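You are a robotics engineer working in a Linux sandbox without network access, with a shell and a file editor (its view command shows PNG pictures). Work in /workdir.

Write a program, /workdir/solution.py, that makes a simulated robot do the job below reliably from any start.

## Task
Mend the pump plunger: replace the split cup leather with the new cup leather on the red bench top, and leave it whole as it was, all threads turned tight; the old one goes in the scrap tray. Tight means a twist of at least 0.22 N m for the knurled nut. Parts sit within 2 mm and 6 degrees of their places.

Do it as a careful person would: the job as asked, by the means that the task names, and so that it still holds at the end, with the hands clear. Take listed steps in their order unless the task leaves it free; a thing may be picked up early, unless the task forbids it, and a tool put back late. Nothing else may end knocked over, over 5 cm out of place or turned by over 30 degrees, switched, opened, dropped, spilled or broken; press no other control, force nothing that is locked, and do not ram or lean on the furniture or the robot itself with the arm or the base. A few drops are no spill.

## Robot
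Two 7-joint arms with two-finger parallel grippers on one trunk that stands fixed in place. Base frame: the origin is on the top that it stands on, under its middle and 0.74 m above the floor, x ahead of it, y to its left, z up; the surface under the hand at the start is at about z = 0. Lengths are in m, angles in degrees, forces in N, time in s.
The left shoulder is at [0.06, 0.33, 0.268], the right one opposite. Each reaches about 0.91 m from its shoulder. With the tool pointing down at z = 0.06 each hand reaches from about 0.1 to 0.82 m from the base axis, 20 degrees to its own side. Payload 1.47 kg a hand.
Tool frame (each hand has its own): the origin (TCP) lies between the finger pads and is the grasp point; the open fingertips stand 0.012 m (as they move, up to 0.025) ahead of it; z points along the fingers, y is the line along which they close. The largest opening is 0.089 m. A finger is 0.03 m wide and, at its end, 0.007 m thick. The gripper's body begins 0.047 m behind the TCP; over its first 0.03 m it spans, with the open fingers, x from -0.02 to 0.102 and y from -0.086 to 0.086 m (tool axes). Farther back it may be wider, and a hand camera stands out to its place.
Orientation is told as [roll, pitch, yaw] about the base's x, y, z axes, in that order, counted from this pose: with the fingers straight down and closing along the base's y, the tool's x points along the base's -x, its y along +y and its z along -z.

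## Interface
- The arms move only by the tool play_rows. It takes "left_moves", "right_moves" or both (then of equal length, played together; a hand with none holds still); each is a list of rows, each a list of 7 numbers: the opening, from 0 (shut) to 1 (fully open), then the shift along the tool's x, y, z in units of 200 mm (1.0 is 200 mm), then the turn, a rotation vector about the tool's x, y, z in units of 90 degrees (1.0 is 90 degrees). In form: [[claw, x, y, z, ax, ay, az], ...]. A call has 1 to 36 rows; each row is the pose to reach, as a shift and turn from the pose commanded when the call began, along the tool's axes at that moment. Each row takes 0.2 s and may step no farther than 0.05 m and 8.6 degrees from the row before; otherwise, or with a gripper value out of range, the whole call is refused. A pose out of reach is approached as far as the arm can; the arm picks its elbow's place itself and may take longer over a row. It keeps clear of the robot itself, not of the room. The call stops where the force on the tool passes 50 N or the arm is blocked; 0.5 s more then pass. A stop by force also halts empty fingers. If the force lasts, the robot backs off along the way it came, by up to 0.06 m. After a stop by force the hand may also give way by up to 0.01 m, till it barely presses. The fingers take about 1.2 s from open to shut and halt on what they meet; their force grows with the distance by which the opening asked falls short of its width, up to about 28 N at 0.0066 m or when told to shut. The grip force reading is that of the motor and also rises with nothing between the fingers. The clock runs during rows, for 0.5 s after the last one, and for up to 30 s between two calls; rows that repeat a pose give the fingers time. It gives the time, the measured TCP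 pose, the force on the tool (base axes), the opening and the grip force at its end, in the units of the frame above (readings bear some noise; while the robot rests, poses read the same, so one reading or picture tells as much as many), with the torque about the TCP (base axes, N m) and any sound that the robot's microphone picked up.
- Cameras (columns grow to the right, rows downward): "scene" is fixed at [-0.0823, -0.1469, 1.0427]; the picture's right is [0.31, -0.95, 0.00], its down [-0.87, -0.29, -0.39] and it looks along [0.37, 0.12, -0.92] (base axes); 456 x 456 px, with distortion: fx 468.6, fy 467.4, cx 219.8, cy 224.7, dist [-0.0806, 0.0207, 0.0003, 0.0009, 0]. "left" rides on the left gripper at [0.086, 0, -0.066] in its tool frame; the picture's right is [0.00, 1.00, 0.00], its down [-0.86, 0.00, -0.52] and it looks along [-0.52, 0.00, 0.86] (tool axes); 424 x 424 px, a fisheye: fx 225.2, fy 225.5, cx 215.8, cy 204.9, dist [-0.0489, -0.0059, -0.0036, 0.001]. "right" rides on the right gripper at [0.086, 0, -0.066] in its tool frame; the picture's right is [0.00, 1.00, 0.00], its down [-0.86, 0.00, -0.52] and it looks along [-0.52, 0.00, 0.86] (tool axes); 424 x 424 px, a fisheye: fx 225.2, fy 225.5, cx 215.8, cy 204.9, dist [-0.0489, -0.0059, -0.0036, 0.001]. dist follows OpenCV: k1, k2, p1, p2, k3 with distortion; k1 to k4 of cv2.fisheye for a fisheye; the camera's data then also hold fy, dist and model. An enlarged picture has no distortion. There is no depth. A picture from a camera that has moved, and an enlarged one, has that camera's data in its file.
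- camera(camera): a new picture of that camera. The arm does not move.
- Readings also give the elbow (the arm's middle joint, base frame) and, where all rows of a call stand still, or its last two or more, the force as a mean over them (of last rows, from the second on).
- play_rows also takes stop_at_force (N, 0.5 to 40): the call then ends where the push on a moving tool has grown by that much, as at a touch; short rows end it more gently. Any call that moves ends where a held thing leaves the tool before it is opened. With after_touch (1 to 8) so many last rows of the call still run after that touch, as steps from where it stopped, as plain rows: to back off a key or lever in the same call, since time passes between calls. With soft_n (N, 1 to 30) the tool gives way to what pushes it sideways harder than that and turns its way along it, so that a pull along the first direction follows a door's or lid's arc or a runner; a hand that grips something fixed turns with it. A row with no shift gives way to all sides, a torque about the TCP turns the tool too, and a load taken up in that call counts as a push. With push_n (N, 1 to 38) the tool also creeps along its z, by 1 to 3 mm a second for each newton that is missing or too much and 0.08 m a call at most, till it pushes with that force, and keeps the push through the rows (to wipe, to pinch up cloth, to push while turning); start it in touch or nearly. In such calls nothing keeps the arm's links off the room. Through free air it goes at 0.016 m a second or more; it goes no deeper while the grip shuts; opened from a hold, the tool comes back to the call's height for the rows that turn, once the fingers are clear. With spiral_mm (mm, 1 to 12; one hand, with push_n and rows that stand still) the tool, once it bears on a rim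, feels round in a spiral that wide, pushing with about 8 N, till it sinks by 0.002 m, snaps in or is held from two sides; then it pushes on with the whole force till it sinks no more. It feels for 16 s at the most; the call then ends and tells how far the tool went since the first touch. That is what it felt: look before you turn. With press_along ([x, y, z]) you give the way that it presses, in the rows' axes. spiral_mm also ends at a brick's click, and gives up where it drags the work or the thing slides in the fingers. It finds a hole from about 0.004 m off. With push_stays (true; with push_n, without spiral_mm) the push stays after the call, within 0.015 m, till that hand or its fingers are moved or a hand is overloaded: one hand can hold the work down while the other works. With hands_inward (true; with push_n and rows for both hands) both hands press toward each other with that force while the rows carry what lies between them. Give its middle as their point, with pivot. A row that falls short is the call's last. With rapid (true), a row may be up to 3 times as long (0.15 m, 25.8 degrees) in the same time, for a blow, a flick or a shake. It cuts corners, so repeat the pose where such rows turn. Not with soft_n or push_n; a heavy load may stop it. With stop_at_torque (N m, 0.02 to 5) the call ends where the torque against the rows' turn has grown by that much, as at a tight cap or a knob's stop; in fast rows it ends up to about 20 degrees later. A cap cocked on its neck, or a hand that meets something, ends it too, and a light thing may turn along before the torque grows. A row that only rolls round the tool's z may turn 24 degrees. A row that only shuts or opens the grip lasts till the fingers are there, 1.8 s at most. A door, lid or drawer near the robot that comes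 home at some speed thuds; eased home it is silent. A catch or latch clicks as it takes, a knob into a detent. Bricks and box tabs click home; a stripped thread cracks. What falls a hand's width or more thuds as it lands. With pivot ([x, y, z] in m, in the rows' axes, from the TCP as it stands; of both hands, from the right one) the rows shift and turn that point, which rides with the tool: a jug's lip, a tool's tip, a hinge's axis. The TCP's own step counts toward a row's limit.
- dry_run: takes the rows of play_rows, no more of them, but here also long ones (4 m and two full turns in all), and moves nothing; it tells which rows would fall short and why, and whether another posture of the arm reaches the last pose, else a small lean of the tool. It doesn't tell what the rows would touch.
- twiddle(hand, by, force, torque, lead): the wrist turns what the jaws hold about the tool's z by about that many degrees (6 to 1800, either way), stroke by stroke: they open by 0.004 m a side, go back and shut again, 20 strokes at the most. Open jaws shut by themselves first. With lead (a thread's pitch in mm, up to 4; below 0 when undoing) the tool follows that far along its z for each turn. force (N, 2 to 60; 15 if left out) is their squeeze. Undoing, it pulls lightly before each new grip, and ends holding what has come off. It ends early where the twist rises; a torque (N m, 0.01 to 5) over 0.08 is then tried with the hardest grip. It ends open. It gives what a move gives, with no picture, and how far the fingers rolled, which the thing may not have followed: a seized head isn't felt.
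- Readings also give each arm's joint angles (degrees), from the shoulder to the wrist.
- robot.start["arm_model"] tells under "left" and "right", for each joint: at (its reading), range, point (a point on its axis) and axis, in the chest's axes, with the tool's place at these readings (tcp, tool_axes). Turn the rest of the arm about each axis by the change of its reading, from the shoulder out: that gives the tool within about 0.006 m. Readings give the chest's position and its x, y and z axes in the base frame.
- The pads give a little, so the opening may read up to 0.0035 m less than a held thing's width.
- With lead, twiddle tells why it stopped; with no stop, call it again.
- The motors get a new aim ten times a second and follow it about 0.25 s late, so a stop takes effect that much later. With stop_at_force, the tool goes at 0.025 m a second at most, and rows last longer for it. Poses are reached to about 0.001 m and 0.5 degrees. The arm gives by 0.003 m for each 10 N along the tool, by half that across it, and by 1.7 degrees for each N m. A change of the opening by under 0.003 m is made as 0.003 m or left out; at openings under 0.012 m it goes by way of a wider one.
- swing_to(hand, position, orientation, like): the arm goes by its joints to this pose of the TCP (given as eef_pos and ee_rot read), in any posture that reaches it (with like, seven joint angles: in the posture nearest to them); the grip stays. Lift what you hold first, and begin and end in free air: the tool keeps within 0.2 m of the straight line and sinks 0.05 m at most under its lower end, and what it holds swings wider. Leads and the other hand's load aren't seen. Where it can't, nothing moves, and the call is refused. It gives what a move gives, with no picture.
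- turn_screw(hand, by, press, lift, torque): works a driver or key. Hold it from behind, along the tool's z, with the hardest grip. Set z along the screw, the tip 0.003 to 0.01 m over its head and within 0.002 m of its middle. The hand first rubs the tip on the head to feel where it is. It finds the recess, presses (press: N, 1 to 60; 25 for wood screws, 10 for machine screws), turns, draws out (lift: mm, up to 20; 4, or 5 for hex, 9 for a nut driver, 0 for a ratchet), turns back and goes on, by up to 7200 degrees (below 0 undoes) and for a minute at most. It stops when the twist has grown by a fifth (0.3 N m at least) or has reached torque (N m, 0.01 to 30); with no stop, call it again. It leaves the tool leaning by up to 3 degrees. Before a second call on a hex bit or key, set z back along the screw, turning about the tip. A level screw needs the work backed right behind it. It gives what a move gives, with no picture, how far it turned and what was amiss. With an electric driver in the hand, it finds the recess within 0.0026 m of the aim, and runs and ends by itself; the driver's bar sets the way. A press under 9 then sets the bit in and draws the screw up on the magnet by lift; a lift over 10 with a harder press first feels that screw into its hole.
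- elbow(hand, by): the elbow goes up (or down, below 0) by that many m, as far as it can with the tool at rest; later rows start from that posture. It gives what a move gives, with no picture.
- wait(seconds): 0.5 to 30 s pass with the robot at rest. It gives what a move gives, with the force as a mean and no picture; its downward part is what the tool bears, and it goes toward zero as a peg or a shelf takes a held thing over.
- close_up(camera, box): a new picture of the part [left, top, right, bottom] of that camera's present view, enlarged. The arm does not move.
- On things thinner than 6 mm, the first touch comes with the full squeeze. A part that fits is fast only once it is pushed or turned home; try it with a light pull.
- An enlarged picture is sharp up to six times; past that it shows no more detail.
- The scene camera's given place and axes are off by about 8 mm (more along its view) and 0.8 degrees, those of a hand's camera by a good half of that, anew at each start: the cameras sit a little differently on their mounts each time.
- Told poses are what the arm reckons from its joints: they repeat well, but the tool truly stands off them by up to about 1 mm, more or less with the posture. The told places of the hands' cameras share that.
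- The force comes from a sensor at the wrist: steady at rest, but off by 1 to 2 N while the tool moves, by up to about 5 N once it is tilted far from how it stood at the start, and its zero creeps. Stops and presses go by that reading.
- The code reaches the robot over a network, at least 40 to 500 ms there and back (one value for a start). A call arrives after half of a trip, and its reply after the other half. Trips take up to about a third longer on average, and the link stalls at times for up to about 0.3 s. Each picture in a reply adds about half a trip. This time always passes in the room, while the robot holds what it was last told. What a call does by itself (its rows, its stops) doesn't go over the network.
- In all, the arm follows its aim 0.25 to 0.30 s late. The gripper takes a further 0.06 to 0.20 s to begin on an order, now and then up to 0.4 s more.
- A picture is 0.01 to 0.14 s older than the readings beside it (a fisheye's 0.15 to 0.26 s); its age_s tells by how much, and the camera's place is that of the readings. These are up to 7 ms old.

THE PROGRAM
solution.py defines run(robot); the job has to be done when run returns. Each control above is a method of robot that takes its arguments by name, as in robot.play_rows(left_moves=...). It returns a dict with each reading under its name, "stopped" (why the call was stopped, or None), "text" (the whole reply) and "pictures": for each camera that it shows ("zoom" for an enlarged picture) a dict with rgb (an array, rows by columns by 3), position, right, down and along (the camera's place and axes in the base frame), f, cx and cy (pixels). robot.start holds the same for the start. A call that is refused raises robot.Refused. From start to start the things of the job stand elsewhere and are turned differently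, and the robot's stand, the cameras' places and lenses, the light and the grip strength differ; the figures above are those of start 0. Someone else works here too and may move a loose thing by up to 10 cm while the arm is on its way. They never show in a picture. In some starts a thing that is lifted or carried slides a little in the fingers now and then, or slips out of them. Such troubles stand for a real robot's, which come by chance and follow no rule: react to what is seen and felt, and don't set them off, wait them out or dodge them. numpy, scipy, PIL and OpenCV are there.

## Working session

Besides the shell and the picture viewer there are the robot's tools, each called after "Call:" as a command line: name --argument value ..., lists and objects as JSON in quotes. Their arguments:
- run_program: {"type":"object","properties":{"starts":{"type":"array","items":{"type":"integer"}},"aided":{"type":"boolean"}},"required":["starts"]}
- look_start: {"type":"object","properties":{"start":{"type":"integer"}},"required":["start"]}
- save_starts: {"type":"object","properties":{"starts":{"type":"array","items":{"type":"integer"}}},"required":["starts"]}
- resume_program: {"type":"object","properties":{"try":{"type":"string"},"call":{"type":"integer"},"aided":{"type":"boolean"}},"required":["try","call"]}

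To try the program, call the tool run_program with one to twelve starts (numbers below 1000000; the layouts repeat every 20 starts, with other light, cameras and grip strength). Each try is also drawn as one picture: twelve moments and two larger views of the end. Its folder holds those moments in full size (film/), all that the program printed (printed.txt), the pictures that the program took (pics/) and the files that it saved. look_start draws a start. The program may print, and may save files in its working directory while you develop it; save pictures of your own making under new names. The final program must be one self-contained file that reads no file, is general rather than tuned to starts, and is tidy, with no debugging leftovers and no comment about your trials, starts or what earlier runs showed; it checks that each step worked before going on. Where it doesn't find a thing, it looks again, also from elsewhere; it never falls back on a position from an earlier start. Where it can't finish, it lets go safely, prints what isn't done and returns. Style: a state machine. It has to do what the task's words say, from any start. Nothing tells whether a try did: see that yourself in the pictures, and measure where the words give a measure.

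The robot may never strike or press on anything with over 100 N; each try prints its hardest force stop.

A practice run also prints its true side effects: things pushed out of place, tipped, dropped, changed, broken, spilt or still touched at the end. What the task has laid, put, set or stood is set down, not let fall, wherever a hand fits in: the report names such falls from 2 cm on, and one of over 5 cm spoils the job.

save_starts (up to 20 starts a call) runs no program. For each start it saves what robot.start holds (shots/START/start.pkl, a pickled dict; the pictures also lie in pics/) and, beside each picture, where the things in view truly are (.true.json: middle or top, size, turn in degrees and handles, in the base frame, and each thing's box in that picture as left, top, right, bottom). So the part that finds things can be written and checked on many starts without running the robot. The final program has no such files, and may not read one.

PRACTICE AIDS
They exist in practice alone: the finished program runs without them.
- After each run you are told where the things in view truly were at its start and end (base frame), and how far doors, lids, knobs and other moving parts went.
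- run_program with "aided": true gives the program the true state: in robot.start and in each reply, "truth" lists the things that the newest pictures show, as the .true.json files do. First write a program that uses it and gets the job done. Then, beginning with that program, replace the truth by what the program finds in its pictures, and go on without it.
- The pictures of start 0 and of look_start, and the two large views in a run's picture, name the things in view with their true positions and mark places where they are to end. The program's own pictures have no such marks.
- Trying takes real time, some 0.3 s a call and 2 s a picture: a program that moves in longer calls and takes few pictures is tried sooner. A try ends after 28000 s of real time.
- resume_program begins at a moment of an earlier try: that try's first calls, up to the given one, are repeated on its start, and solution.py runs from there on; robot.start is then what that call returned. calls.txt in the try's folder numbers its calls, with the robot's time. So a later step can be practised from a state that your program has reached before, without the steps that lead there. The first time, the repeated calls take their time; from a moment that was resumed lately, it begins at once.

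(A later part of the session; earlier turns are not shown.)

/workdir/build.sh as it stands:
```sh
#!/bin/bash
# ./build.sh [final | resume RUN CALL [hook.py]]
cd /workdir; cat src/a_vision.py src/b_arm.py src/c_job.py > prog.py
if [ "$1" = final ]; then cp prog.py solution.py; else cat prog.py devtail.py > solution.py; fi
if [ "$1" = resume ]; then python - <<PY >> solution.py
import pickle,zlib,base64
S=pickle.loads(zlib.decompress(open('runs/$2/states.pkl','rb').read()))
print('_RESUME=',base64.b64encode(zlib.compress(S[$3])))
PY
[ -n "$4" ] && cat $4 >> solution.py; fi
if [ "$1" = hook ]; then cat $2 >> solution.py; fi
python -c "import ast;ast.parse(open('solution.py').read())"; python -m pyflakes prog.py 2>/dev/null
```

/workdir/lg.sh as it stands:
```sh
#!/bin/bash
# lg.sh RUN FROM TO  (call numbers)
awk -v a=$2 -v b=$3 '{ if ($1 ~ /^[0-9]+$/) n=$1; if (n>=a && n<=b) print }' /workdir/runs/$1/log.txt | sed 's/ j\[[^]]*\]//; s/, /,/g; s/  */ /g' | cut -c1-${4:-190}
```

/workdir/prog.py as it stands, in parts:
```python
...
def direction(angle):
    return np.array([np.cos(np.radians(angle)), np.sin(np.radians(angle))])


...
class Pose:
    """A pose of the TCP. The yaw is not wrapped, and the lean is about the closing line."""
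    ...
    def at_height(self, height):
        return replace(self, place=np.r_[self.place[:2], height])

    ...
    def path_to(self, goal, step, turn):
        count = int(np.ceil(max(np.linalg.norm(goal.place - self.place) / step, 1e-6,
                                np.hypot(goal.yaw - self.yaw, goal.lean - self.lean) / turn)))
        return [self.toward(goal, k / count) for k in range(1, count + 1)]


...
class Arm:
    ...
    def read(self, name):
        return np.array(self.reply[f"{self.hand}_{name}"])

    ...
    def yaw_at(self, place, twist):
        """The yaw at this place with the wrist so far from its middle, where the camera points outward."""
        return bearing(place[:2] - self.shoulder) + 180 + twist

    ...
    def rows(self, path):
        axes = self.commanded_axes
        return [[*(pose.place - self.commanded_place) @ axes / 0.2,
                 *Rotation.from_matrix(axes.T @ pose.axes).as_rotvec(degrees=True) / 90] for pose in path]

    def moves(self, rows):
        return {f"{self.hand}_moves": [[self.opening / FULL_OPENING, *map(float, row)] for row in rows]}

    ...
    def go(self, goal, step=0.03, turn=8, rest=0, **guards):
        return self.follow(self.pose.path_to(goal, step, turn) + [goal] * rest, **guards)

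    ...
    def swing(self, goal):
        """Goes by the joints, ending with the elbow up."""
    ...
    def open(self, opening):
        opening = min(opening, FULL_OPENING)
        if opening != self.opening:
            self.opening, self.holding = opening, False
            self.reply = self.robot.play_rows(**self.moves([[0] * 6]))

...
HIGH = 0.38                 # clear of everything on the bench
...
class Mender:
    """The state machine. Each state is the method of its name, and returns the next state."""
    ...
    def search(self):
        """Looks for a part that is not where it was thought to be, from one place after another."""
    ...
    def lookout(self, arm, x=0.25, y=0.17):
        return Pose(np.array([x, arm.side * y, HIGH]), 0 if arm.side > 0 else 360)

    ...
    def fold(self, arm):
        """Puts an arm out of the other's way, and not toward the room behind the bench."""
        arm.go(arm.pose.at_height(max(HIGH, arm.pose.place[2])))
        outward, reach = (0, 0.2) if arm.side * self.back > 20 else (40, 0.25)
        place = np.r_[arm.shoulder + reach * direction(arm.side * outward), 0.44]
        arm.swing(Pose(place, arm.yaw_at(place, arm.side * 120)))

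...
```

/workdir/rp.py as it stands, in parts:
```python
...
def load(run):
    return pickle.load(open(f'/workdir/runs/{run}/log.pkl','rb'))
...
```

```bash
cd /workdir && ./lg.sh 021_start1032 128 150 260; grep -n "^  137" runs/021_start1032/log.txt;  python - <<'E'
import pickle
s,L,F=pickle.load(open('runs/021_start1032/log.pkl','rb'))
n,kw,r=L[136]
import numpy as np
print(r['text'][:900]); print(np.round(np.array(kw['right_moves'])[:,1:4]*200,1))
E
ls runs/021_start1032/pics | head -50
```

```text
 128 [258.9] r p[0.3203,0.0695,0.071] r[0.2,0.2,-123.3] F[-0.2,0.1,-2.2] Mz-0.01 g0.0445 T[0.32,0.069,0.049] y-67 t0 E r-0.2 t-0.4 z0.2
 129 [261.8] r p[0.3199,0.0699,0.0354] r[-0.2,-0.1,-122.9] F[0.2,-0.1,-2.1] Mz-0.01 g0.0445 T[0.319,0.07,0.013] y-67 t0 [6] STOP 2 ( E r-0.1 t0.1 z0.0
 130 [263.0] r p[0.32,0.0694,0.0712] r[-0.2,0.0,-122.9] F[-0.5,0.1,-1.8] Mz-0.02 g0.0445 T[0.319,0.069,0.049] y-67 t0 E r-0.5 t-0.2 z0.4
PARK brass spacer @ 130
 131 dry every row is in reach
 132 [265.1] r p[0.1997,0.0698,0.0704] r[-0.3,0.1,-99.3] F[-0.3,0.3,-1.9] Mz0.0 g0.0445 T[0.199,0.07,0.048] y-43 t0 E r-0.3 t0.3 z-0.4
 133 [266.3] elbow r p[0.2007,0.0694,0.0704] r[-0.3,0.1,-99.3] F[-0.2,0.0,-2.0] Mz0.0 g0.0445 T[0.2,0.069,0.048] y-43 t0 ['right hand out of reach,approached as far as the arm can: row 1']
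 134 [268.8] r p[0.1997,0.0699,0.0353] r[-0.3,0.1,-99.3] F[0.0,-0.1,-1.9] Mz-0.01 g0.0445 T[0.199,0.07,0.013] y-43 t0 [6] STOP 2 ( E r-0.2 t0.3 z0.0
 135 [270.1] r p[0.2,0.0694,0.0704] r[-0.3,0.1,-99.3] F[-0.3,0.0,-2.0] Mz0.0 g0.0445 T[0.199,0.069,0.048] y-43 t0 E r-0.5 t-0.1 z-0.4
PARK brass spacer @ 135
 136 dry every row is in reach
 137 [275.3] r p[0.3155,-0.132,0.1983] r[-2.3,2.2,-136.8] F[-0.7,2.1,7.5] Mz-0.01 g0.0 T[0.313,-0.128,0.149] y-120 t72 stopped in row 15 (right hand): the force on the tool passed its limit at 56 N (the readings are from after th 
SEARCH brass spacer @ 137
 138 [277.7] r p[0.3136,-0.1318,0.1958] r[-2.2,1.9,-136.6] F[-0.3,0.0,0.4] Mz-0.01 g0.0885 T[0.158,-0.056,0.013] y-3 t0 
 139 [279.7] r p[0.318,-0.1507,0.1668] r[0.0,-0.4,-144.4] F[0.2,0.0,0.1] Mz0.0 g0.0885 T[0.158,-0.056,0.013] y-3 t0 E r-2.1 t0.6 z-3.2
 140 close_up {'camera': 'right','box': [171,157,263,249]}
 FIT fit_standing brass spacer [322.5,-147.38,71.35,0.11,0.07] exp [320.1,-150.1,72.0] match 0.13
 141 dry every row is in reach
 142 [282.9] r p[0.314,-0.1315,0.3184] r[0.0,-0.4,-142.0] F[0.0,-0.2,0.6] Mz0.0 g0.0885 T[0.158,-0.056,0.013] y-3 t0 E r-0.9 t1.3 z-1.6
 143 camera {'camera': 'right'}
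 144 close_up {'camera': 'right','box': [98,138,170,210]}
 FIT fit_standing brass spacer [155.94,-56.78,-0.07,0.07,0.02] exp [168.0,-56.0,0.0] match 0.98
DECIDE brass spacer @ 144
LIFT_OFF split cup leather @ 144
 145 [285.6] r p[0.314,-0.1317,0.3183] r[0.0,-0.4,-142.0] F[-0.1,-0.4,0.5] Mz0.0 g0.0703 T[0.32,-0.15,0.064] y-82 t0 
 146 [288.0] r p[0.319,-0.1498,0.1689] r[0.2,-0.4,-144.6] F[-0.1,-0.1,0.2] Mz0.0 g0.0703 T[0.32,-0.15,0.064] y-82 t0 E r-0.7 t0.8 z-1.1
 147 [292.2] r p[0.3195,-0.1501,0.085] r[-0.1,0.0,-144.6] F[-0.3,0.2,0.7] Mz-0.01 g0.0703 T[0.32,-0.15,0.064] y-82 t0 [8] E r-0.5 t0.3 z-0.5
 148 [294.4] r p[0.3197,-0.1503,0.0853] r[-0.1,0.1,-144.6] F[-0.6,-0.9,3.4] Mz0.01 g0.0535 T[0.32,-0.15,0.064] y-83 t0 
 149 [297.7] r p[0.3193,-0.1499,0.1453] r[-0.1,0.1,-144.6] F[0.0,0.2,0.2] Mz-0.01 g0.0535 T[0.32,-0.15,0.124] y-83 t0 [15] E r-0.5 t0.6 z-1.2
SCRAP split cup leather @ 149
 150 [300.8] r p[0.3341,-0.354,0.1987] r[-0.2,0.0,175.0] F[-0.3,0.2,0.4] Mz0.0 g0.0535 T[0.335,-0.354,0.178] y-123 t0 E r0.1 t0.0 z-1.3
166:  137 [275.3]  r p[0.3155, -0.132, 0.1983] r[-2.3, 2.2, -136.8] F[-0.7, 2.1, 7.5] Mz-0.01 g0.0 j[20, -30, 15, 149, 12, 58, -16] T[0.313, -0.128, 0.149] y-120 t72  stopped in row 15 (right hand): the force on the tool passed its limit at 56 N (the readings are from after th 
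time: 275.3
left_eef_pos: [0.2517, 0.4906, 0.44]
left_ee_rot: [-0.1, -0.2, -20.2]
left_ft_force: [-0.1, -0.1, 0.0]
left_moment: [0.03, -0.03, 0.0]
left_finger_gap: 0.0888
left_gripper_force: 0.2
left_joint angles: [-43.8, -38.3, 1.9, 114.6, 1.5, 103.7, 117.8]
left_elbow: [-0.04, 0.2311, 0.5298]
right_eef_pos: [0.3155, -0.132, 0.1983]
right_ee_rot: [-2.3, 2.2, -136.8]
right_ft_force: [-0.7, 2.1, 7.5]
right_moment: [0.01, 0.03, -0.01]
right_finger_gap: 0.0
right_gripper_force: 21.9
right_joint angles: [19.8, -29.8, 15.3, 149.2, 11.9, 58.5, -16.1]
right_elbow: [-0.0399, -0.3511, 0.5471]
right joints allow a turn about the tool's z of: [230.0, -220.0]
chest position: [-0.0002, -0.0002, 0.2681]
chest axes: [[1.0, 0.0, 0.0001], [0.0, 1.0, 0.0], [-0.0001, 0.0, 1.0]]
stops so far: 1, the hardest at 56 N
stopped in row 15 (right hand): the force on the tool passed its limit at 56 N (the readings 
[[   0.     0.   -24.3]
 [   0.     0.   -48.6]
 [   0.     0.   -72.9]
 [   0.     0.   -97.2]
 [   0.     0.   -97.2]
 [ -23.1   17.3  -97.2]
 [ -46.1   34.6  -97.2]
 [ -69.2   51.9  -97.2]
 [ -92.3   69.2  -97.2]
 [-115.3   86.4  -97.2]
 [-138.4  103.7  -97.2]
 [-161.5  121.   -97.2]
 [-184.5  138.3  -97.2]
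 [-207.6  155.6  -97.2]
 [-230.6  172.9  -97.2]
 [-253.7  190.2  -97.2]
 [-276.8  207.5  -97.2]
 [-299.8  224.7  -97.2]
 [-322.9  242.   -97.2]
 [-346.   259.3  -97.2]
 [-369.   276.6  -97.2]
 [-392.1  293.9  -97.2]
 [-415.2  311.2  -97.2]
 [-415.2  311.2  -97.2]
 [-415.2  311.2  -72.9]
 [-415.2  311.2  -48.6]
 [-415.2  311.2  -24.3]
 [-415.2  311.2    0. ]
 [-415.2  311.2    0. ]]
000_left.json
000_left.png
000_right.json
000_right.png
000_scene.json
000_scene.png
006_left.json
006_left.png
007_right.json
007_right.png
008_zoom.json
008_zoom.png
014_zoom.json
014_zoom.png
018_zoom.json
018_zoom.png
020_zoom.json
020_zoom.png
023_zoom.json
023_zoom.png
025_zoom.json
025_zoom.png
028_zoom.json
028_zoom.png
030_zoom.json
030_zoom.png
033_right.json
033_right.png
172_zoom.json
172_zoom.png
175_right.json
175_right.png
176_zoom.json
176_zoom.png
184_right.json
184_right.png
192_zoom.json
192_zoom.png
196_zoom.json
196_zoom.png
201_right.json
201_right.png
202_zoom.json
202_zoom.png
206_zoom.json
206_zoom.png
211_zoom.json
211_zoom.png
223_zoom.json
223_zoom.png
```

```bash
cd /workdir && ./lg.sh 021_start1032 121 128 260; python - <<'E'
# in-hand offset changes for all runs of batch 21
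import pickle,glob,numpy as np
for d in sorted(glob.glob('runs/02[01]_*')):
    s,L,F=pickle.load(open(d+'/log.pkl','rb'))
    prev={}
    for i,(n,kw,r) in enumerate(L):
        if n!='play_rows' or 'truth' not in r: continue
        h='left' if 'left_moves' in kw else 'right'
        g=r[h+'_finger_gap']; p=np.array(r[h+'_eef_pos'])
        if kw[h+'_moves'][0][0]>0: prev={}; continue
        c=[t for t in r['truth'] if np.linalg.norm(np.array(t['centre'])-p)<0.04 and abs({'brass spacer':.045,'cup leather':.054,'split cup leather':.054,'iron follower':.05,'fibre washer':.043,'knurled nut':.039}.get(t['name'],0)-g)<0.0022]
        if not c: continue
        t=c[0]; o=np.array(t['centre'])-p
        if prev.get('n')==t['name'] and (abs(o[2]-prev['o'][2])>0.0025 or np.hypot(*o[:2])>0.003 or 3<t['tilt']<177): print(d,i+1,t['name'],np.round(prev['o']*1e3,1),np.round(o*1e3,1),t['tilt'],r['time'])
        prev={'n':t['name'],'o':o}
E
```

```text
 121 [246.9] r p[0.3201,-0.1498,0.1554] r[-0.2,0.0,-144.6] F[0.0,0.2,-2.3] Mz-0.01 g0.0445 T[0.32,-0.15,0.142] y-90 t0 [15] E r0.2 t0.2 z-0.4
PARK brass spacer @ 121
 122 dry every row is in reach
 123 [251.0] r p[0.1404,-0.0496,0.071] r[0.1,-0.1,-165.7] F[0.2,0.0,-1.9] Mz0.0 g0.0445 T[0.14,-0.05,0.049] y-109 t0 E r0.5 t-0.2 z0.2
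 124 [252.1] elbow r p[0.1407,-0.0495,0.0711] r[0.1,-0.1,-165.7] F[0.1,-0.1,-1.8] Mz0.0 g0.0445 T[0.14,-0.05,0.049] y-109 t0 ['right hand out of reach,approached as far as the arm can: row 1']
 125 [254.7] r p[0.1401,-0.0505,0.0354] r[-0.2,0.1,-166.3] F[0.1,0.0,-2.0] Mz0.0 g0.0445 T[0.139,-0.051,0.013] y-110 t0 [6] STOP 2 ( E r-0.4 t-0.2 z0.0
 126 [256.0] r p[0.1398,-0.0505,0.0716] r[-0.3,0.1,-166.2] F[-0.1,0.2,-2.1] Mz-0.01 g0.0445 T[0.139,-0.05,0.049] y-110 t0 E r-0.5 t0.1 z0.8
PARK brass spacer @ 126
 127 dry every row is in reach
 128 [258.9] r p[0.3203,0.0695,0.071] r[0.2,0.2,-123.3] F[-0.2,0.1,-2.2] Mz-0.01 g0.0445 T[0.32,0.069,0.049] y-67 t0 E r-0.2 t-0.4 z0.2Traceback (most recent call last):
  File "<stdin>", line 11, in <module>
KeyError: 'centre'
```

```bash
cd /workdir && cat > slides.py <<'E'
# in-hand offset changes
import pickle,glob,numpy as np,sys
for d in sorted(glob.glob(sys.argv[1])):
    s,L,F=pickle.load(open(d+'/log.pkl','rb'))
    prev={}
    for i,(n,kw,r) in enumerate(L):
        if n!='play_rows' or 'truth' not in r: continue
        h='left' if 'left_moves' in kw else 'right'
        g=r[h+'_finger_gap']; p=np.array(r[h+'_eef_pos'])
        if kw[h+'_moves'][0][0]>0: prev={}; continue
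        c=[t for t in r['truth'] if 'centre' in t and np.linalg.norm(np.array(t['centre'])-p)<0.04 and abs({'brass spacer':.045,'cup leather':.054,'split cup leather':.054,'iron follower':.05,'fibre washer':.043,'knurled nut':.039}.get(t['name'],0)-g)<0.0022]
        if not c: continue
        t=c[0]; o=np.array(t['centre'])-p
        if prev.get('n')==t['name'] and (abs(o[2]-prev['o'][2])>0.0025 or np.hypot(*o[:2])>0.003 or 3<t['tilt']<177): print(d,i+1,t['name'],np.round(prev['o']*1e3,1),np.round(o*1e3,1),t['tilt'],r['time'])
        prev={'n':t['name'],'o':o}
E
python slides.py 'runs/02[01]_*'; python slides.py 'runs/01[5-9]_*' 2>&1 | tail -20
```

```text
runs/020_start1021 110 fibre washer [  0.9   0.3 -20.2] [  0.1  -0.2 -14.8] 1 184.3
runs/020_start1021 164 split cup leather [  0.4  -1.3 -21.8] [ -0.2  -0.8 -25.5] 0 283.3
runs/020_start1021 183 cup leather [  2.4   0.5 -15.9] [  3.1   0.  -15.5] 0 310.8
runs/020_start1021 187 cup leather [  2.2  -1.6 -15.6] [  2.8  -2.1 -16.1] 0 315.9
runs/020_start1021 188 cup leather [  2.8  -2.1 -16.1] [  2.6  -2.2 -15.7] 0 317.3
runs/020_start1021 189 cup leather [  2.6  -2.2 -15.7] [  2.2  -2.1 -16. ] 0 319.6
runs/020_start1021 190 cup leather [  2.2  -2.1 -16. ] [  2.4  -1.9 -15.7] 0 325.2
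runs/020_start1021 265 iron follower [ -0.1  -1.5 -17.7] [  1.1  -0.7 -20.7] 0 434.2
runs/021_start1022 184 cup leather [ -0.1  -1.2 -16.7] [ 1.4 -0.2 -9.9] 0 343.1
runs/021_start1023 135 split cup leather [  0.7   0.2 -21.3] [  0.7   0.6 -25.5] 0 267.6
runs/021_start1032 123 brass spacer [ -0.1  -0.2 -13.4] [ -0.4  -0.4 -22. ] 0 251.0
Traceback (most recent call last):
  File "/workdir/slides.py", line 4, in <module>
    s,L,F=pickle.load(open(d+'/log.pkl','rb'))
                      ~~~~^^^^^^^^^^^^^^^^^^^
FileNotFoundError: [Errno 2] No such file or directory: 'runs/015_start1000/log.pkl'
```

```bash
cd /workdir && ./lg.sh 021_start1022 177 192 230;  ./lg.sh 020_start1021 106 112 200
```

```text
 177 [332.3] l p[0.2028,-0.0259,0.0695] r[0.2,0.0,71.8] F[-0.6,-0.7,-0.1] Mz0.0 g0.0703 T[0.203,-0.027,0.008] y132 t0 E r-0.3 t-0.0 z0.1
 178 close_up {'camera': 'left','box': [156,155,276,275]}
 FIT fit_standing cup leather [203.31,-26.06,0.28,-0.03,-0.12] exp [203.0,-26.2,0.0] match 0.94
 179 [333.5] l p[0.203,-0.0264,0.054] r[0.2,-0.1,71.8] F[-0.7,-0.6,-0.4] Mz0.0 g0.0703 T[0.203,-0.027,0.008] y132 t0 E r0.2 t-0.4 z-0.4
 180 [335.4] l p[0.2034,-0.026,0.0245] r[0.2,-0.1,71.8] F[-0.7,-0.5,0.0] Mz0.0 g0.0703 T[0.203,-0.027,0.008] y132 t0 [6] E r-0.0 t0.1 z0.1
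 181 [337.2] l p[0.2034,-0.026,0.0247] r[0.1,0.0,71.8] F[-0.7,-0.5,0.3] Mz0.0 g0.0535 T[0.203,-0.027,0.008] y132 t0 
 182 [338.3] l p[0.2031,-0.0268,0.0447] r[0.1,0.0,71.8] F[-0.6,-0.6,-0.5] Mz0.0 g0.0535 T[0.203,-0.028,0.028] y132 t0 E r0.6 t-0.5 z0.3
FIT cup leather @ 182
 183 close_up {'camera': 'left','box': [149,189,283,323]}
 FIT fit_held cup leather [203.16,-27.15,20.3,-0.44,-0.22] exp [203.1,-26.8,20.3] match 0.89
 184 [343.1] l p[0.4026,0.2342,0.1619] r[0.1,0.2,164.7] F[-0.7,-0.7,-0.4] Mz0.0 g0.0528 T[0.404,0.234,0.152] y-139 t0 E r-0.1 t0.4 z-0.5
 185 [348.4] l p[0.4027,0.2337,0.1205] r[0.1,0.2,164.6] F[-0.6,-0.6,-0.4] Mz0.0 g0.0528 T[0.404,0.233,0.111] y-139 t0 [4] STOP 23 E r0.2 t-0.0 z0.0
 186 [349.4] l p[0.4027,0.2338,0.1236] r[0.1,0.2,164.6] F[-0.6,-0.7,-0.6] Mz0.0 g0.0528 T[0.404,0.233,0.114] y-139 t0 E r0.1 t0.1 z0.1
 187 [351.0] l p[0.403,0.2338,0.1207] r[0.1,0.2,164.6] F[-1.1,-0.8,0.1] Mz0.0 g0.0528 T[0.404,0.233,0.111] y-139 t0 [4] STOP 4 ( E r-0.5 t-0.1 z0.0
 188 [352.0] l p[0.403,0.2336,0.1234] r[0.1,0.0,164.6] F[-3.2,-0.6,-1.2] Mz0.0 g0.0528 T[0.404,0.233,0.113] y-139 t0 E r-0.5 t-0.3 z-0.3
 189 [355.1] l p[0.4017,0.2337,0.1085] r[0.1,0.1,164.6] F[-0.1,-0.7,-0.4] Mz0.01 g0.0528 T[0.403,0.233,0.098] y-139 t0 [4] E r0.2 t-0.0 z0.1
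 190 [356.4] l p[0.4017,0.2338,0.1084] r[0.1,0.1,164.6] F[-0.5,-0.6,-0.1] Mz0.01 g0.0701 T[0.403,0.233,0.094] y-139 t0 
 191 [357.7] l p[0.4014,0.234,0.1704] r[0.1,0.2,164.6] F[-0.5,-0.5,-0.2] Mz0.0 g0.0701 T[0.403,0.233,0.094] y-139 t0 E r-0.2 t0.2 z0.4
DECIDE cup leather @ 191
FETCH iron follower @ 191
 192 dry every row is in reach
 106 [179.0] l p[0.332,0.1637,0.1607] r[-0.1,0.1,148.7] F[0.1,0.1,0.1] Mz0.0 g0.0416 T[0.333,0.163,0.141] y-136 t1 [15] E r-0.1 t-0.2 z0.7
PARK fibre washer @ 106
 107 dry every row is in reach
 108 [180.2] l p[0.332,0.1638,0.1694] r[-0.1,0.0,148.7] F[-0.1,-0.1,0.0] Mz0.0 g0.0416 T[0.333,0.163,0.15] y-136 t1 E r-0.1 t-0.1 z-0.6
 109 [182.7] l p[0.4321,0.2437,0.1702] r[0.0,-0.1,-142.9] F[-0.4,-0.1,0.5] Mz0.0 g0.0416 T[0.433,0.244,0.15] y-67 t1 E r-0.0 t-0.1 z0.2
 110 [184.3] l p[0.4319,0.2442,0.0668] r[0.1,-0.1,-143.1] F[0.3,0.6,0.1] Mz-0.01 g0.0412 T[0.432,0.244,0.052] y-68 t1 E r-0.3 t0.3 z-0.2
 111 [186.5] l p[0.4316,0.2443,0.0299] r[0.1,-0.2,-143.0] F[-0.1,0.9,-0.2] Mz0.0 g0.0412 T[0.432,0.244,0.015] y-68 t1 [6] E r-0.6 t0.3 z-0.1
 112 [188.4] l p[0.4321,0.244,0.0245] r[0.1,-0.2,-143.1] F[-0.1,0.1,0.7] Mz0.0 g0.0412 T[0.433,0.244,0.01] y-68 t1 [3] STOP 6 ( E r-0.1 t0.2 z0.0
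```

```bash
cd /workdir && awk '/^FIT knurled/{f=1} f' runs/021_start1024/log.txt | sed 's/ j\[[^]]*\]//; s/, /,/g; s/  */ /g' | cut -c1-170
```

```text
FIT knurled nut @ 219
 220 close_up {'camera': 'left','box': [162,204,268,310]}
 FIT fit_held knurled nut [381.33,153.27,20.68,-0.26,-0.1] exp [380.9,152.9,20.1] match 0.83
 221 [411.6] l p[0.2612,0.0915,0.1634] r[0.0,0.2,-130.0] F[-0.9,-0.1,-0.8] Mz-0.02 g0.0367 T[0.262,0.092,0.145] y28 t0 E r-0.2 t0.5 z-0.4
 222 [412.8] elbow l p[0.2611,0.0917,0.164] r[0.0,0.1,-130.0] F[-0.9,0.3,-0.8] Mz-0.01 g0.0367 T[0.261,0.092,0.146] y28 t0 ['left hand out of reach,approached as far as t
START_THREAD knurled nut @ 222
 223 [415.3] l p[0.2612,0.0912,0.1553] r[0.0,0.1,-130.0] F[-0.1,-1.2,-2.1] Mz-0.01 g0.0367 T[0.262,0.092,0.137] y28 t0 [3] STOP 9 ( E r0.0 t0.3 z0.0
 224 [416.2] l p[0.2612,0.0912,0.1553] r[0.0,0.1,-130.0] F[-0.9,0.3,0.2] Mz0.0 g0.0367 T[0.262,0.092,0.137] y28 t0 E r0.0 t0.3 z0.5
 225 [421.9] l p[0.2616,0.092,0.154] r[-0.1,0.0,30.0] F[-1.1,0.5,0.0] Mz-0.03 g0.0363 T[0.262,0.092,0.136] y-172 t0 [0.2] E r-0.0 t0.1 z0.3
 226 [423.6] l p[0.2616,0.092,0.154] r[-0.1,0.0,30.1] F[-1.2,1.0,-0.3] Mz-0.02 g0.0363 T[0.262,0.092,0.136] y-172 t0 [6] STOP 5 ( E r-0.0 t0.1 z0.0
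 227 [424.9] l p[0.2616,0.092,0.154] r[-0.1,0.0,30.1] F[-1.0,0.1,-0.1] Mz-0.02 g0.0562 T[0.262,0.092,0.136] y-172 t0 
TIGHTEN knurled nut @ 227
 228 [425.8] l p[0.2616,0.092,0.1539] r[-0.1,0.0,30.1] F[-1.0,0.2,-0.1] Mz-0.02 g0.0562 T[0.262,0.092,0.136] y-172 t0 E r-0.1 t0.6 z-0.3
 229 [428.5] l p[0.2615,0.0922,0.154] r[0.0,-0.3,-130.1] F[-0.8,-0.2,0.2] Mz-0.02 g0.0562 T[0.262,0.092,0.136] y-172 t0 
 230 [430.0] l p[0.2617,0.0921,0.154] r[0.0,-0.3,-130.0] F[0.1,-0.7,0.2] Mz-0.02 g0.0398 T[0.262,0.092,0.136] y-172 t0 
 231 [431.0] l p[0.2617,0.0921,0.154] r[0.0,-0.3,-130.0] F[0.3,-0.8,0.4] Mz-0.01 g0.0398 T[0.262,0.092,0.136] y-172 t0 E r-0.1 t0.8 z0.3
 232 [434.3] l p[0.261,0.0916,0.1529] r[-0.2,-0.1,29.8] F[0.0,-1.4,-0.3] Mz-0.05 g0.0398 T[0.262,0.092,0.135] y-12 t0 [0.15] 
 233 [436.4] l p[0.2611,0.0916,0.1539] r[-0.2,-0.1,29.8] F[-1.1,0.0,-0.1] Mz-0.02 g0.0566 T[0.262,0.092,0.135] y-12 t0 
 234 [437.5] l p[0.2611,0.0916,0.154] r[-0.2,-0.1,29.8] F[-1.2,0.1,0.0] Mz-0.02 g0.0566 T[0.262,0.092,0.135] y-12 t0 E r-0.1 t-0.0 z0.9
 235 [440.0] l p[0.2616,0.0914,0.1532] r[0.0,0.2,-130.0] F[-1.0,-0.3,-0.1] Mz-0.02 g0.0566 T[0.262,0.092,0.135] y-12 t0 
 236 [442.1] l p[0.2614,0.0915,0.1531] r[0.0,0.2,-130.1] F[-1.0,-0.3,0.0] Mz0.02 g0.0374 T[0.262,0.092,0.135] y-12 t0 
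 237 [443.0] l p[0.2614,0.0915,0.1531] r[0.0,0.2,-130.1] F[-0.9,-0.3,0.1] Mz0.01 g0.0374 T[0.262,0.092,0.135] y-12 t0 E r0.2 t0.1 z0.5
 238 [446.4] l p[0.2614,0.0916,0.1519] r[-0.1,0.1,30.0] F[0.0,-1.4,0.1] Mz-0.03 g0.0374 T[0.262,0.092,0.134] y147 t0 [0.15] 
 239 [448.5] l p[0.2614,0.0919,0.1527] r[0.0,0.1,30.0] F[-1.4,0.1,0.3] Mz0.0 g0.0558 T[0.262,0.092,0.134] y147 t0 
 240 [449.4] l p[0.2614,0.0918,0.152] r[-0.1,0.1,30.0] F[-1.4,0.1,0.1] Mz-0.02 g0.0558 T[0.262,0.092,0.134] y147 t0 E r-0.1 t0.3 z-0.0
 241 [451.9] l p[0.2611,0.0913,0.1524] r[0.0,0.0,-129.8] F[-0.9,-0.5,0.4] Mz-0.01 g0.0558 T[0.262,0.092,0.134] y147 t0 
 242 [454.0] l p[0.2612,0.0913,0.1521] r[0.1,0.0,-130.0] F[-1.2,0.1,0.2] Mz-0.01 g0.0394 T[0.262,0.092,0.134] y147 t0 
 243 [454.9] l p[0.2612,0.0913,0.1521] r[0.1,0.0,-130.0] F[-1.1,0.1,0.3] Mz-0.01 g0.0394 T[0.262,0.092,0.134] y147 t0 E r0.2 t-0.1 z0.6
 244 [457.5] l p[0.2618,0.0918,0.1508] r[-0.1,0.1,29.9] F[0.1,-0.8,-0.1] Mz0.02 g0.0394 T[0.262,0.092,0.132] y-54 t0 [0.15] 
 245 [458.8] l p[0.2617,0.0917,0.1517] r[-0.1,0.1,29.6] F[-0.7,0.1,-0.4] Mz-0.01 g0.0566 T[0.262,0.092,0.132] y-54 t0 
 246 [459.7] l p[0.2618,0.0918,0.1506] r[-0.1,0.1,29.6] F[-0.5,0.5,-0.2] Mz-0.01 g0.0566 T[0.262,0.092,0.132] y-54 t0 E r0.2 t0.6 z-0.3
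 247 [462.2] l p[0.2616,0.0913,0.1509] r[0.1,-0.1,-130.1] F[-1.6,-0.1,-0.3] Mz-0.02 g0.0566 T[0.262,0.092,0.132] y-54 t0 
 248 [464.3] l p[0.2616,0.0916,0.151] r[0.1,-0.1,-130.3] F[-1.2,0.4,-0.2] Mz-0.01 g0.0382 T[0.262,0.092,0.132] y-54 t0 
 249 [465.2] l p[0.2616,0.0916,0.151] r[0.1,-0.1,-130.3] F[-2.1,1.4,2.2] Mz0.0 g0.0382 T[0.262,0.092,0.132] y-54 t0 E r0.2 t0.4 z0.6
 250 [467.9] l p[0.2613,0.0916,0.1498] r[-0.1,0.1,29.8] F[-1.2,0.0,0.1] Mz0.02 g0.0382 T[0.262,0.092,0.131] y106 t0 [0.15] 
 251 [469.2] l p[0.2613,0.0916,0.1498] r[-0.1,0.1,29.7] F[-1.3,0.1,0.1] Mz0.0 g0.0566 T[0.262,0.092,0.131] y106 t0 
 252 [470.1] l p[0.2613,0.0916,0.1497] r[-0.1,0.1,29.7] F[-1.5,0.2,0.1] Mz-0.01 g0.0566 T[0.262,0.092,0.131] y106 t0 E r0.0 t0.1 z-0.1
 253 [472.6] l p[0.2613,0.0918,0.1492] r[-0.1,-0.1,-129.7] F[-1.1,0.3,-0.2] Mz-0.02 g0.0566 T[0.262,0.092,0.131] y106 t0 
 254 [474.7] l p[0.2615,0.0917,0.1492] r[0.0,-0.1,-129.9] F[-1.0,0.2,0.2] Mz-0.03 g0.0386 T[0.262,0.092,0.131] y106 t0 
 255 [475.7] l p[0.2615,0.0917,0.1492] r[0.0,-0.1,-129.9] F[-1.1,0.4,0.1] Mz-0.03 g0.0386 T[0.262,0.092,0.131] y106 t0 E r0.1 t0.3 z-0.0
 256 [479.0] l p[0.2616,0.0918,0.1482] r[-0.2,0.0,29.6] F[-0.1,-1.0,-0.2] Mz-0.01 g0.0386 T[0.262,0.092,0.13] y-94 t0 [0.15] 
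 257 [481.1] l p[0.2614,0.0918,0.1487] r[-0.1,0.0,29.6] F[-0.8,0.0,-0.4] Mz-0.01 g0.0562 T[0.262,0.092,0.13] y-94 t0 
 258 [482.1] l p[0.2615,0.0917,0.1489] r[-0.2,0.0,29.6] F[-0.9,-0.1,-0.3] Mz-0.01 g0.0562 T[0.262,0.092,0.13] y-94 t0 E r0.1 t0.3 z0.2
 259 [484.6] l p[0.2611,0.0915,0.1483] r[-0.1,-0.1,-130.0] F[-1.3,0.1,-0.2] Mz0.0 g0.0562 T[0.262,0.092,0.13] y-94 t0 
 260 [486.7] l p[0.2613,0.0913,0.1482] r[-0.1,-0.1,-130.2] F[-1.1,-0.2,-0.3] Mz0.01 g0.0394 T[0.262,0.092,0.13] y-94 t0 
 261 [494.6] l p[0.2616,0.092,0.1474] r[-0.2,0.0,49.7] F[-1.4,0.6,0.3] Mz0.02 g0.0386 T[0.262,0.092,0.129] y86 t0 [0.15] 
 262 [496.1] l p[0.2617,0.092,0.1472] r[-0.2,0.0,29.8] F[-0.6,-1.3,-0.1] Mz-0.04 g0.0386 T[0.262,0.092,0.129] y66 t0 [0.15] E r-0.0 t0.7 z-0.4
 263 [497.7] l p[0.2617,0.0919,0.1473] r[-0.2,0.0,29.8] F[-1.3,0.2,-0.1] Mz-0.01 g0.0562 T[0.262,0.092,0.129] y66 t0 
 264 [498.6] l p[0.2617,0.092,0.1472] r[-0.2,0.0,29.8] F[-1.3,0.2,-0.1] Mz-0.01 g0.0562 T[0.262,0.092,0.129] y66 t0 E r-0.0 t0.7 z-0.4
 265 [501.1] l p[0.261,0.0917,0.1475] r[-0.1,-0.1,-130.2] F[-1.0,0.0,-0.1] Mz-0.01 g0.0562 T[0.262,0.092,0.129] y66 t0 
 266 [503.2] l p[0.2612,0.0913,0.1479] r[0.0,-0.1,-130.2] F[-1.4,0.2,0.0] Mz0.02 g0.0378 T[0.262,0.092,0.129] y66 t0 
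 267 [506.6] l p[0.2611,0.0915,0.1471] r[0.0,0.0,-170.8] F[0.7,-0.7,-0.3] Mz-0.15 g0.0363 T[0.262,0.092,0.129] y31 t0 [0.15] stopped in row 9 (left hand): the torque grew
 268 [508.1] l p[0.2611,0.0915,0.1471] r[0.0,0.0,-172.1] F[-1.6,1.6,0.2] Mz0.1 g0.0363 T[0.262,0.092,0.129] y30 t0 
 269 [509.7] l p[0.2611,0.0915,0.1471] r[0.0,0.0,-174.3] F[-1.2,0.9,0.2] Mz0.05 g0.0363 T[0.262,0.092,0.129] y28 t0 
 270 [511.2] l p[0.2611,0.0915,0.1471] r[0.0,0.0,-176.2] F[-1.3,-0.2,0.0] Mz0.09 g0.0363 T[0.262,0.092,0.129] y26 t0 
 271 [512.7] l p[0.2611,0.0916,0.1471] r[0.0,0.0,-178.1] F[-1.6,0.4,-0.1] Mz0.12 g0.0363 T[0.262,0.092,0.129] y24 t0 
 272 [514.2] l p[0.2611,0.0916,0.1471] r[0.0,0.0,179.9] F[-1.6,0.4,0.3] Mz0.11 g0.0363 T[0.262,0.092,0.129] y22 t0 
 273 [515.8] l p[0.2611,0.0916,0.147] r[0.0,0.0,178.0] F[-1.0,0.1,-0.1] Mz0.2 g0.0363 T[0.262,0.092,0.129] y20 t0 
 274 [517.3] l p[0.2611,0.0916,0.147] r[0.0,0.0,176.0] F[-1.2,0.1,-0.2] Mz0.26 g0.0363 T[0.262,0.092,0.129] y18 t0 
 275 [518.8] l p[0.2611,0.0916,0.147] r[0.0,0.0,174.1] F[-1.5,0.0,-0.3] Mz0.27 g0.0363 T[0.262,0.092,0.129] y16 t0 
 276 [520.4] l p[0.2611,0.0916,0.147] r[0.1,0.0,172.3] F[-1.3,0.5,0.0] Mz0.25 g0.0363 T[0.262,0.092,0.129] y15 t0 
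 277 [521.9] l p[0.2614,0.092,0.1469] r[0.1,0.0,170.3] F[-1.1,0.3,-0.6] Mz0.33 g0.0363 T[0.262,0.092,0.129] y13 t0 
 278 [523.4] l p[0.2614,0.092,0.1469] r[0.2,0.0,168.4] F[-1.1,-0.1,-0.5] Mz0.42 g0.0367 T[0.262,0.092,0.129] y12 t0 
 279 [524.9] l p[0.2615,0.092,0.1468] r[0.2,-0.1,166.5] F[-0.7,0.0,-0.1] Mz0.46 g0.0367 T[0.262,0.092,0.129] y10 t0 
 280 [526.2] l p[0.2615,0.092,0.1468] r[0.2,-0.1,165.4] F[-1.0,0.0,0.1] Mz-0.01 g0.0562 T[0.262,0.092,0.129] y10 t0 
INSPECT knurled nut @ 280
 281 [528.8] l p[0.2609,0.0913,0.17] r[-0.1,0.2,130.5] F[-1.2,0.1,-0.3] Mz-0.01 g0.0562 T[0.262,0.092,0.129] y10 t0 E r0.0 t-0.4 z0.0
 282 close_up {'camera': 'left','box': [164,187,266,289]}
 FIT fit_standing knurled nut [261.42,91.56,120.52,-0.02,0.1] exp [261.2,91.5,121.0] match 0.7
 283 [531.1] l p[0.2612,0.0922,0.3003] r[-0.1,0.3,130.4] F[-1.0,0.0,-0.2] Mz-0.03 g0.0562 T[0.262,0.092,0.129] y10 t0 E r-0.5 t0.4 z0.3
END real 1237
```

```bash
cd /workdir && mkdir -p hooks && cat > hooks/reach.py <<'E'
import re
def run(robot):
    m=Mender(robot); L,R=m.arms
    for a in m.arms: a.go(a.pose.at_height(max(HIGH,a.pose.place[2])))
    for a in sorted(m.arms,key=lambda arm: arm.side*arm.pose.place[1]): a.swing(m.lookout(a))
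    def ok(a,p):
        path=[q for x,y in zip([a.pose,p.at_height(0.2)],[p.at_height(0.2),p]) for q in x.path_to(y,0.1,45)]
        t=robot.dry_run(**a.moves(a.rows(path)))['text']
        if 'fall short' not in t: return '.'
        s=re.search(r'short by ([\d.]+) m',t)
        return ('o' if 'other arm' in t else 's' if 'meet' in t else 'r')+(str(int(float(s.group(1))*1000)) if s else '')
    sel=int(round(robot.start['left_eef_pos'][0]*1e4))
    print('sel',sel)
    m.back=0; m.fold(R)
    print('own base: rows r, lean; columns twist 0 45 -45 90 -90 140 -140')
    for r in (0.10,0.12,0.14,0.16,0.18):
        for lean in (0,-15,-28):
            pl=np.r_[L.shoulder+r*direction(-20),0.025]
            print(r,lean,[ok(L,Pose(pl,L.yaw_at(pl,t),lean)) for t in (0,45,-45,90,-90,140,-140)])
    for outward in (40,0,90,130,-25):
        place=np.r_[L.shoulder+0.25*direction(outward),0.5]
        try: L.swing(Pose(place,L.yaw_at(place,120)))
        except Exception as e: print('no',e); continue
        if outward==40: R.swing(m.lookout(R))
        print('helper',outward,L.read('joint angles'))
        for b,r in ((-20,0.12),(-20,0.15),(-55,0.12),(-55,0.15),(25,0.19)):
            pl=np.r_[L.shoulder+r*direction(b),0.025]
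            print(b,r,[ok(R,Pose(pl,R.yaw_at(pl,t),0)) for t in (0,-45,-90,-140,90,140)],[ok(R,Pose(pl,R.yaw_at(pl,t),l)) for t,l in ((0,20),(0,35),(-45,20),(45,20),(-45,35))])
    L.swing(m.lookout(L))
    # handover
    def rpy(z,x):
        z=np.array(z,float);x=np.array(x,float); A=np.c_[x,np.cross(z,x),z]
        return Rotation.from_matrix(A@np.diag([-1.,1,-1])).as_euler('xyz',degrees=True).tolist()
    try:
        r=robot.swing_to(hand='right',position=[0.28,-0.12,0.36],orientation=rpy((0,1,0),(1,0,0))); print(r['right_joint angles'],r['right_elbow'],r['stopped'])
        r=robot.swing_to(hand='left',position=[0.28,0.02,0.36],orientation=rpy((0,-1,0),(0,0,1))); print(r['left_joint angles'],r['left_elbow'],r['stopped'])
        r=robot.play_rows(left_moves=[[0.6,0,0,0,0,0,0]]); 
        r=robot.play_rows(right_moves=[[0.8,0,0,k*0.01/0.2,0,0,0] for k in range(1,14)]); print(r['text'][-500:],r['right_eef_pos'],r['left_eef_pos'])
        r=robot.play_rows(right_moves=[[0.6,0,0,0,0,0,0]]); print(r['right_finger_gap'],r['stopped'])
        robot.camera(camera='right'); robot.camera(camera='left');robot.camera(camera='scene')
    except Exception as e: print('refused',e)
E
./build.sh hook hooks/reach.py
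```

```text
(no output)
```

Call:
run_program --starts '[1031]' --aided true

```text
start 1031: the program crashed; ended at 1 s after 1 calls; force stops 0; side effects: none; picture: runs/022_start1031/film.png
truly, at the start (base frame, m): cup leather middle [0.173, 0.289, 0.008], turned -62.0 degrees; brass spacer middle [0.22, 0.05, 0.085], turned -90.0 degrees; cup leather middle [0.22, 0.05, 0.094], turned -90.0 degrees; iron follower middle [0.22, 0.05, 0.109], turned -90.0 degrees; fibre washer middle [0.22, 0.05, 0.119], turned -90.0 degrees; knurled nut middle [0.22, 0.05, 0.129], turned -90.0 degrees; split cup leather middle [0.22, 0.05, 0.064], turned -90.0 degrees; plunger scrap top [0.23, -0.15, 0.004], turned -90.0 degrees; plunger leaflet middle [0.51, 0.078, 0.133], turned -104.0 degrees; scrap tray middle [0.23, -0.15, 0.014], turned -90.0 degrees
truly, at the end (base frame, m): cup leather middle [0.173, 0.289, 0.008], turned -62.0 degrees; brass spacer middle [0.22, 0.05, 0.085], turned -90.0 degrees; cup leather middle [0.22, 0.05, 0.094], turned -90.0 degrees; iron follower middle [0.22, 0.05, 0.109], turned -90.0 degrees; fibre washer middle [0.22, 0.05, 0.119], turned -90.0 degrees; knurled nut middle [0.22, 0.05, 0.129], turned -90.0 degrees; split cup leather middle [0.22, 0.05, 0.064], turned -90.0 degrees; plunger scrap top [0.23, -0.15, 0.004], turned -90.0 degrees; plunger leaflet middle [0.51, 0.078, 0.133], turned -104.0 degrees; scrap tray middle [0.23, -0.15, 0.014], turned -90.0 degrees
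Traceback (most recent call last):
  File "solution.py", line 1334, in run
    for a in m.arms: a.go(a.pose.at_height(max(HIGH,a.pose.place[2])))
                     ~~~~^^^^^^^^^^^^^^^^^^^^^^^^^^^^^^^^^^^^^^^^^^^^^
  File "solution.py", line 509, in go
    return self.follow(self.pose.path_to(goal, step, turn) + [goal] * rest, **guards)
           ~~~~~~~~~~~^^^^^^^^^^^^^^^^^^^^^^^^^^^^^^^^^^^^^^^^^^^^^^^^^^^^^^^^^^^^^^^
  File "solution.py", line 1295, in _g
    _F[0].seek(_F[0].tell()-1); _w(f" E r{e[:2]@r:.1f} t{e[1]*r[0]-e[0]*r[1]:.1f} z{e[2]:.1f}"); return o
    ^^^^^^^^^^
AttributeError: 'NoneType' object has no attribute 'seek'
```

```bash
cd /workdir && cat prog.py hooks/reach.py > solution.py
```

```text
(no output)
```

Call:
run_program --starts '[1031]' --aided true

```text
start 1031: the program ran to its end; ended at 119 s after 401 calls; force stops 0; side effects: none; picture: runs/023_start1031/film.png
truly, at the start (base frame, m): cup leather middle [0.173, 0.289, 0.008], turned -62.0 degrees; brass spacer middle [0.22, 0.05, 0.085], turned -90.0 degrees; cup leather middle [0.22, 0.05, 0.094], turned -90.0 degrees; iron follower middle [0.22, 0.05, 0.109], turned -90.0 degrees; fibre washer middle [0.22, 0.05, 0.119], turned -90.0 degrees; knurled nut middle [0.22, 0.05, 0.129], turned -90.0 degrees; split cup leather middle [0.22, 0.05, 0.064], turned -90.0 degrees; plunger scrap top [0.23, -0.15, 0.004], turned -90.0 degrees; plunger leaflet middle [0.51, 0.078, 0.133], turned -104.0 degrees; scrap tray middle [0.23, -0.15, 0.014], turned -90.0 degrees
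truly, at the end (base frame, m): cup leather middle [0.173, 0.289, 0.008], turned -62.0 degrees; brass spacer middle [0.22, 0.05, 0.085], turned -90.0 degrees; cup leather middle [0.22, 0.05, 0.094], turned -90.0 degrees; iron follower middle [0.22, 0.05, 0.109], turned -90.0 degrees; fibre washer middle [0.22, 0.05, 0.119], turned -90.0 degrees; knurled nut middle [0.22, 0.05, 0.129], turned -90.0 degrees; split cup leather middle [0.22, 0.05, 0.064], turned -90.0 degrees; plunger scrap top [0.23, -0.15, 0.004], turned -90.0 degrees; plunger leaflet middle [0.51, 0.078, 0.133], turned -104.0 degrees; scrap tray middle [0.23, -0.15, 0.014], turned -90.0 degrees
', 'o5', 'o57', 'o28', 'o51']
25 0.19 ['o68', 'o68', 'o68', 'o66', 'o67', 'o67'] ['.', '.', 'o87', 'o18', 'o74']
helper 90 [-91.4 -32.4   0.7  99.8   0.4 112.7 119.5]
-20 0.12 ['o93', 'o26', 'o56', 'o80', 'o22', 'o64'] ['o65', 'o39', 'o8', 'o59', 'o92']
-20 0.15 ['o74', 'o15', 'o36', 'o60', 'o15', 'o32'] ['o31', 'o50', 'o96', 'o44', 'o74']
-55 0.12 ['o60', 'o39', 'o24', 'o62', 'o24', 'o24'] ['o33', 'o94', 'o10', 'o9', 'o80']
-55 0.15 ['o33', 'o82', 'o80', 'r8', 'o82', 'o82'] ['o6', 'o60', 'o39', 'o79', 'o26']
25 0.19 ['o22', 'o48', 'o75', 'o15', 'o72', 'o35'] ['o77', 'o57', 'o36', 'o73', 'o27']
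helper 130 [-127.1  -32.6   -1.6  100.    -0.8  112.5  121.2]
-20 0.12 ['o51', 'o36', 'o36', 'o65', 'o36', 'o36'] ['o24', 'o94', 'o86', 'o27', 'o65']
-20 0.15 ['o35', 'o18', 'o18', 'o34', 'o18', 'o18'] ['o4', 'o65', 'o70', 'o3', 'o47']
-55 0.12 ['o11', 'o84', 'o84', 'r9', 'o84', 'o84'] ['o86', 'o57', 'o44', 'o83', 'o23']
-55 0.15 ['o55', 'o55', 'o54', 'r8', 'o55', 'o55'] ['o31', '.', 'o9', 'o42', 's4']
25 0.19 ['o79', 'o54', 'o54', 'o54', 'o54', 'o54'] ['o49', 'o14', 'o12', 'o47', 'o71']
helper -25 [ 20.7 -32.2   2.3  99.6   1.2 112.8 118.4]
-20 0.12 ['o49', 'o51', 'o66', 'r12', 'o70', 'o50'] ['o36', 'o26', 'o67', 'o69', 'o69']
-20 0.15 ['o18', 'o18', 'o18', 'o34', 'o18', 'o18'] ['s25', '.', 'o21', '.', 'o24']
-55 0.12 ['o37', 'o57', 'o66', 'r9', 'o56', 'o58'] ['o24', 'o14', 'o59', 'o27', 'o57']
-55 0.15 ['o13', 'o27', 'r14', 'r8', 'o30', 'o27'] ['.', '.', 'o31', 'o79', 'o34']
25 0.19 ['o85', 'o84', 'o85', 'o85', 'o84', 'o84'] ['o27', 'o31', 'o28', 'o24', 'o24']
[-6.9, -46.3, -5.0, 167.0, 81.6, 97.0, -30.9] [-0.1149, -0.3129, 0.508] None
[89.7, -71.3, -46.6, 164.8, 80.8, 13.9, -125.8] [0.0969, 0.5962, 0.3961] None
eft_elbow: [0.0961, 0.5961, 0.396]
right_eef_pos: [0.2798, 0.0102, 0.3599]
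right_ee_rot: [-90.0, -0.1, -180.0]
right_ft_force: [0.2, -0.4, 0.0]
right_moment: [-0.07, -0.05, 0.01]
right_finger_gap: 0.0708
right_gripper_force: 0.1
right_joint angles: [7.2, -42.2, 19.0, 163.4, 112.1, 78.6, -32.5]
right_elbow: [-0.1011, -0.333, 0.518]
right joints allow a turn about the tool's z of: [210.0, -150.0]
chest position: [-0.0002, -0.0, 0.268]
chest axes: [[1.0, 0.0, 0.0], [0.0, 1.0, 0.0], [0.0, 0.0, 1.0]] [0.2798, 0.0102, 0.3599] [0.2803, 0.0203, 0.36]
0.0527 None
```

```bash
cd /workdir && head -32 runs/023_start1031/printed.txt; ls runs/023_start1031/pics runs/023_start1031/film
```

```text
sel 3326
own base: rows r, lean; columns twist 0 45 -45 90 -90 140 -140
0.1 0 ['s23', 's38', 's40', 's18', 's67', 's3', 's42']
0.1 -15 ['s89', 's37', 's28', 's18', 's67', 'r6', 's57']
0.1 -28 ['.', 's36', 's24', 's19', 's68', 's14', 's64']
0.12 0 ['s4', 's34', 's87', 's16', 's49', 'r3', 's10']
0.12 -15 ['.', 's33', 's81', 's17', 's49', 'r5', 's38']
0.12 -28 ['.', 's32', 's72', 's18', 's48', 'r6', 's45']
0.14 0 ['r75', 's22', 'r75', 'r6', 's29', 'r4', 'r75']
0.14 -15 ['.', 's22', '.', 's15', 's27', 'r5', 's66']
0.14 -28 ['.', 's23', '.', 's16', 's16', 'r6', 's21']
0.16 0 ['r43', 's19', 'r43', 'r5', 'r43', 'r3', 'r43']
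0.16 -15 ['.', 's20', '.', 'r8', 's12', 'r5', 'r20']
0.16 -28 ['.', 's21', '.', 'r10', 's8', 'r6', 's53']
0.18 0 ['.', 'r9', '.', 'r5', '.', 'r4', '.']
0.18 -15 ['.', 'r11', '.', 'r8', '.', 'r5', 'r89']
0.18 -28 ['.', 's18', '.', 'r9', '.', 'r6', 'r34']
helper 40 [-41.  -32.5   0.5  99.8   0.3 112.5 119.4]
-20 0.12 ['o4', 'o36', 'o55', 'o60', 'o37', 'o45'] ['o87', 'o79', 'o25', 'o34', 'o16']
-20 0.15 ['o85', 'o23', 'o95', 'o54', 'o26', 'o93'] ['o67', 'o58', 'o14', 'o24', 'o6']
-55 0.12 ['o49', 'o88', 'o30', 'o58', 'o93', 'o36'] ['o20', 'o84', 'o73', 'o16', 'o60']
-55 0.15 ['o28', 'o71', 'o8', 'r8', 'o54', 'o8'] ['o72', 'o42', 'o52', 'o79', 'o34']
25 0.19 ['o77', 'r72', 'r70', 'o68', 'o46', 'o81'] ['o61', 'o52', 'o14', '.', 'o14']
helper 0 [ -2.1 -32.3   1.1  99.7   0.7 112.7 118.7]
-20 0.12 ['o78', 'o81', 'o87', 'r12', 'o8', 'o41'] ['o68', 'o61', 'o95', 'o3', 'o97']
-20 0.15 ['o36', '.', 'o58', 'r12', 'o59', 'o86'] ['o30', 'o30', 'o47', '.', 'o58']
-55 0.12 ['o56', 'o87', 'o89', 'r9', 'o77', 'o88'] ['o43', 'o34', 'o78', 'o67', 'o73']
-55 0.15 ['o30', 'o61', 'o62', 'r8', 'o52', 'o58'] ['o17', 'o5', 'o57', 'o28', 'o51']
25 0.19 ['o68', 'o68', 'o68', 'o66', 'o67', 'o67'] ['.', '.', 'o87', 'o18', 'o74']
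helper 90 [-91.4 -32.4   0.7  99.8   0.4 112.7 119.5]
-20 0.12 ['o93', 'o26', 'o56', 'o80', 'o22', 'o64'] ['o65', 'o39', 'o8', 'o59', 'o92']
-20 0.15 ['o74', 'o15', 'o36', 'o60', 'o15', 'o32'] ['o31', 'o50', 'o96', 'o44', 'o74']
runs/023_start1031/film:
00_0s.png
01_12s.png
02_22s.png
03_27s.png
04_42s.png
05_54s.png
06_66s.png
07_78s.png
08_91s.png
09_96s.png
10_114s.png
11_119s.png

runs/023_start1031/pics:
000_left.json
000_left.png
000_right.json
000_right.png
000_scene.json
000_scene.png
417_right.json
417_right.png
418_left.json
418_left.png
419_scene.json
419_scene.png
```

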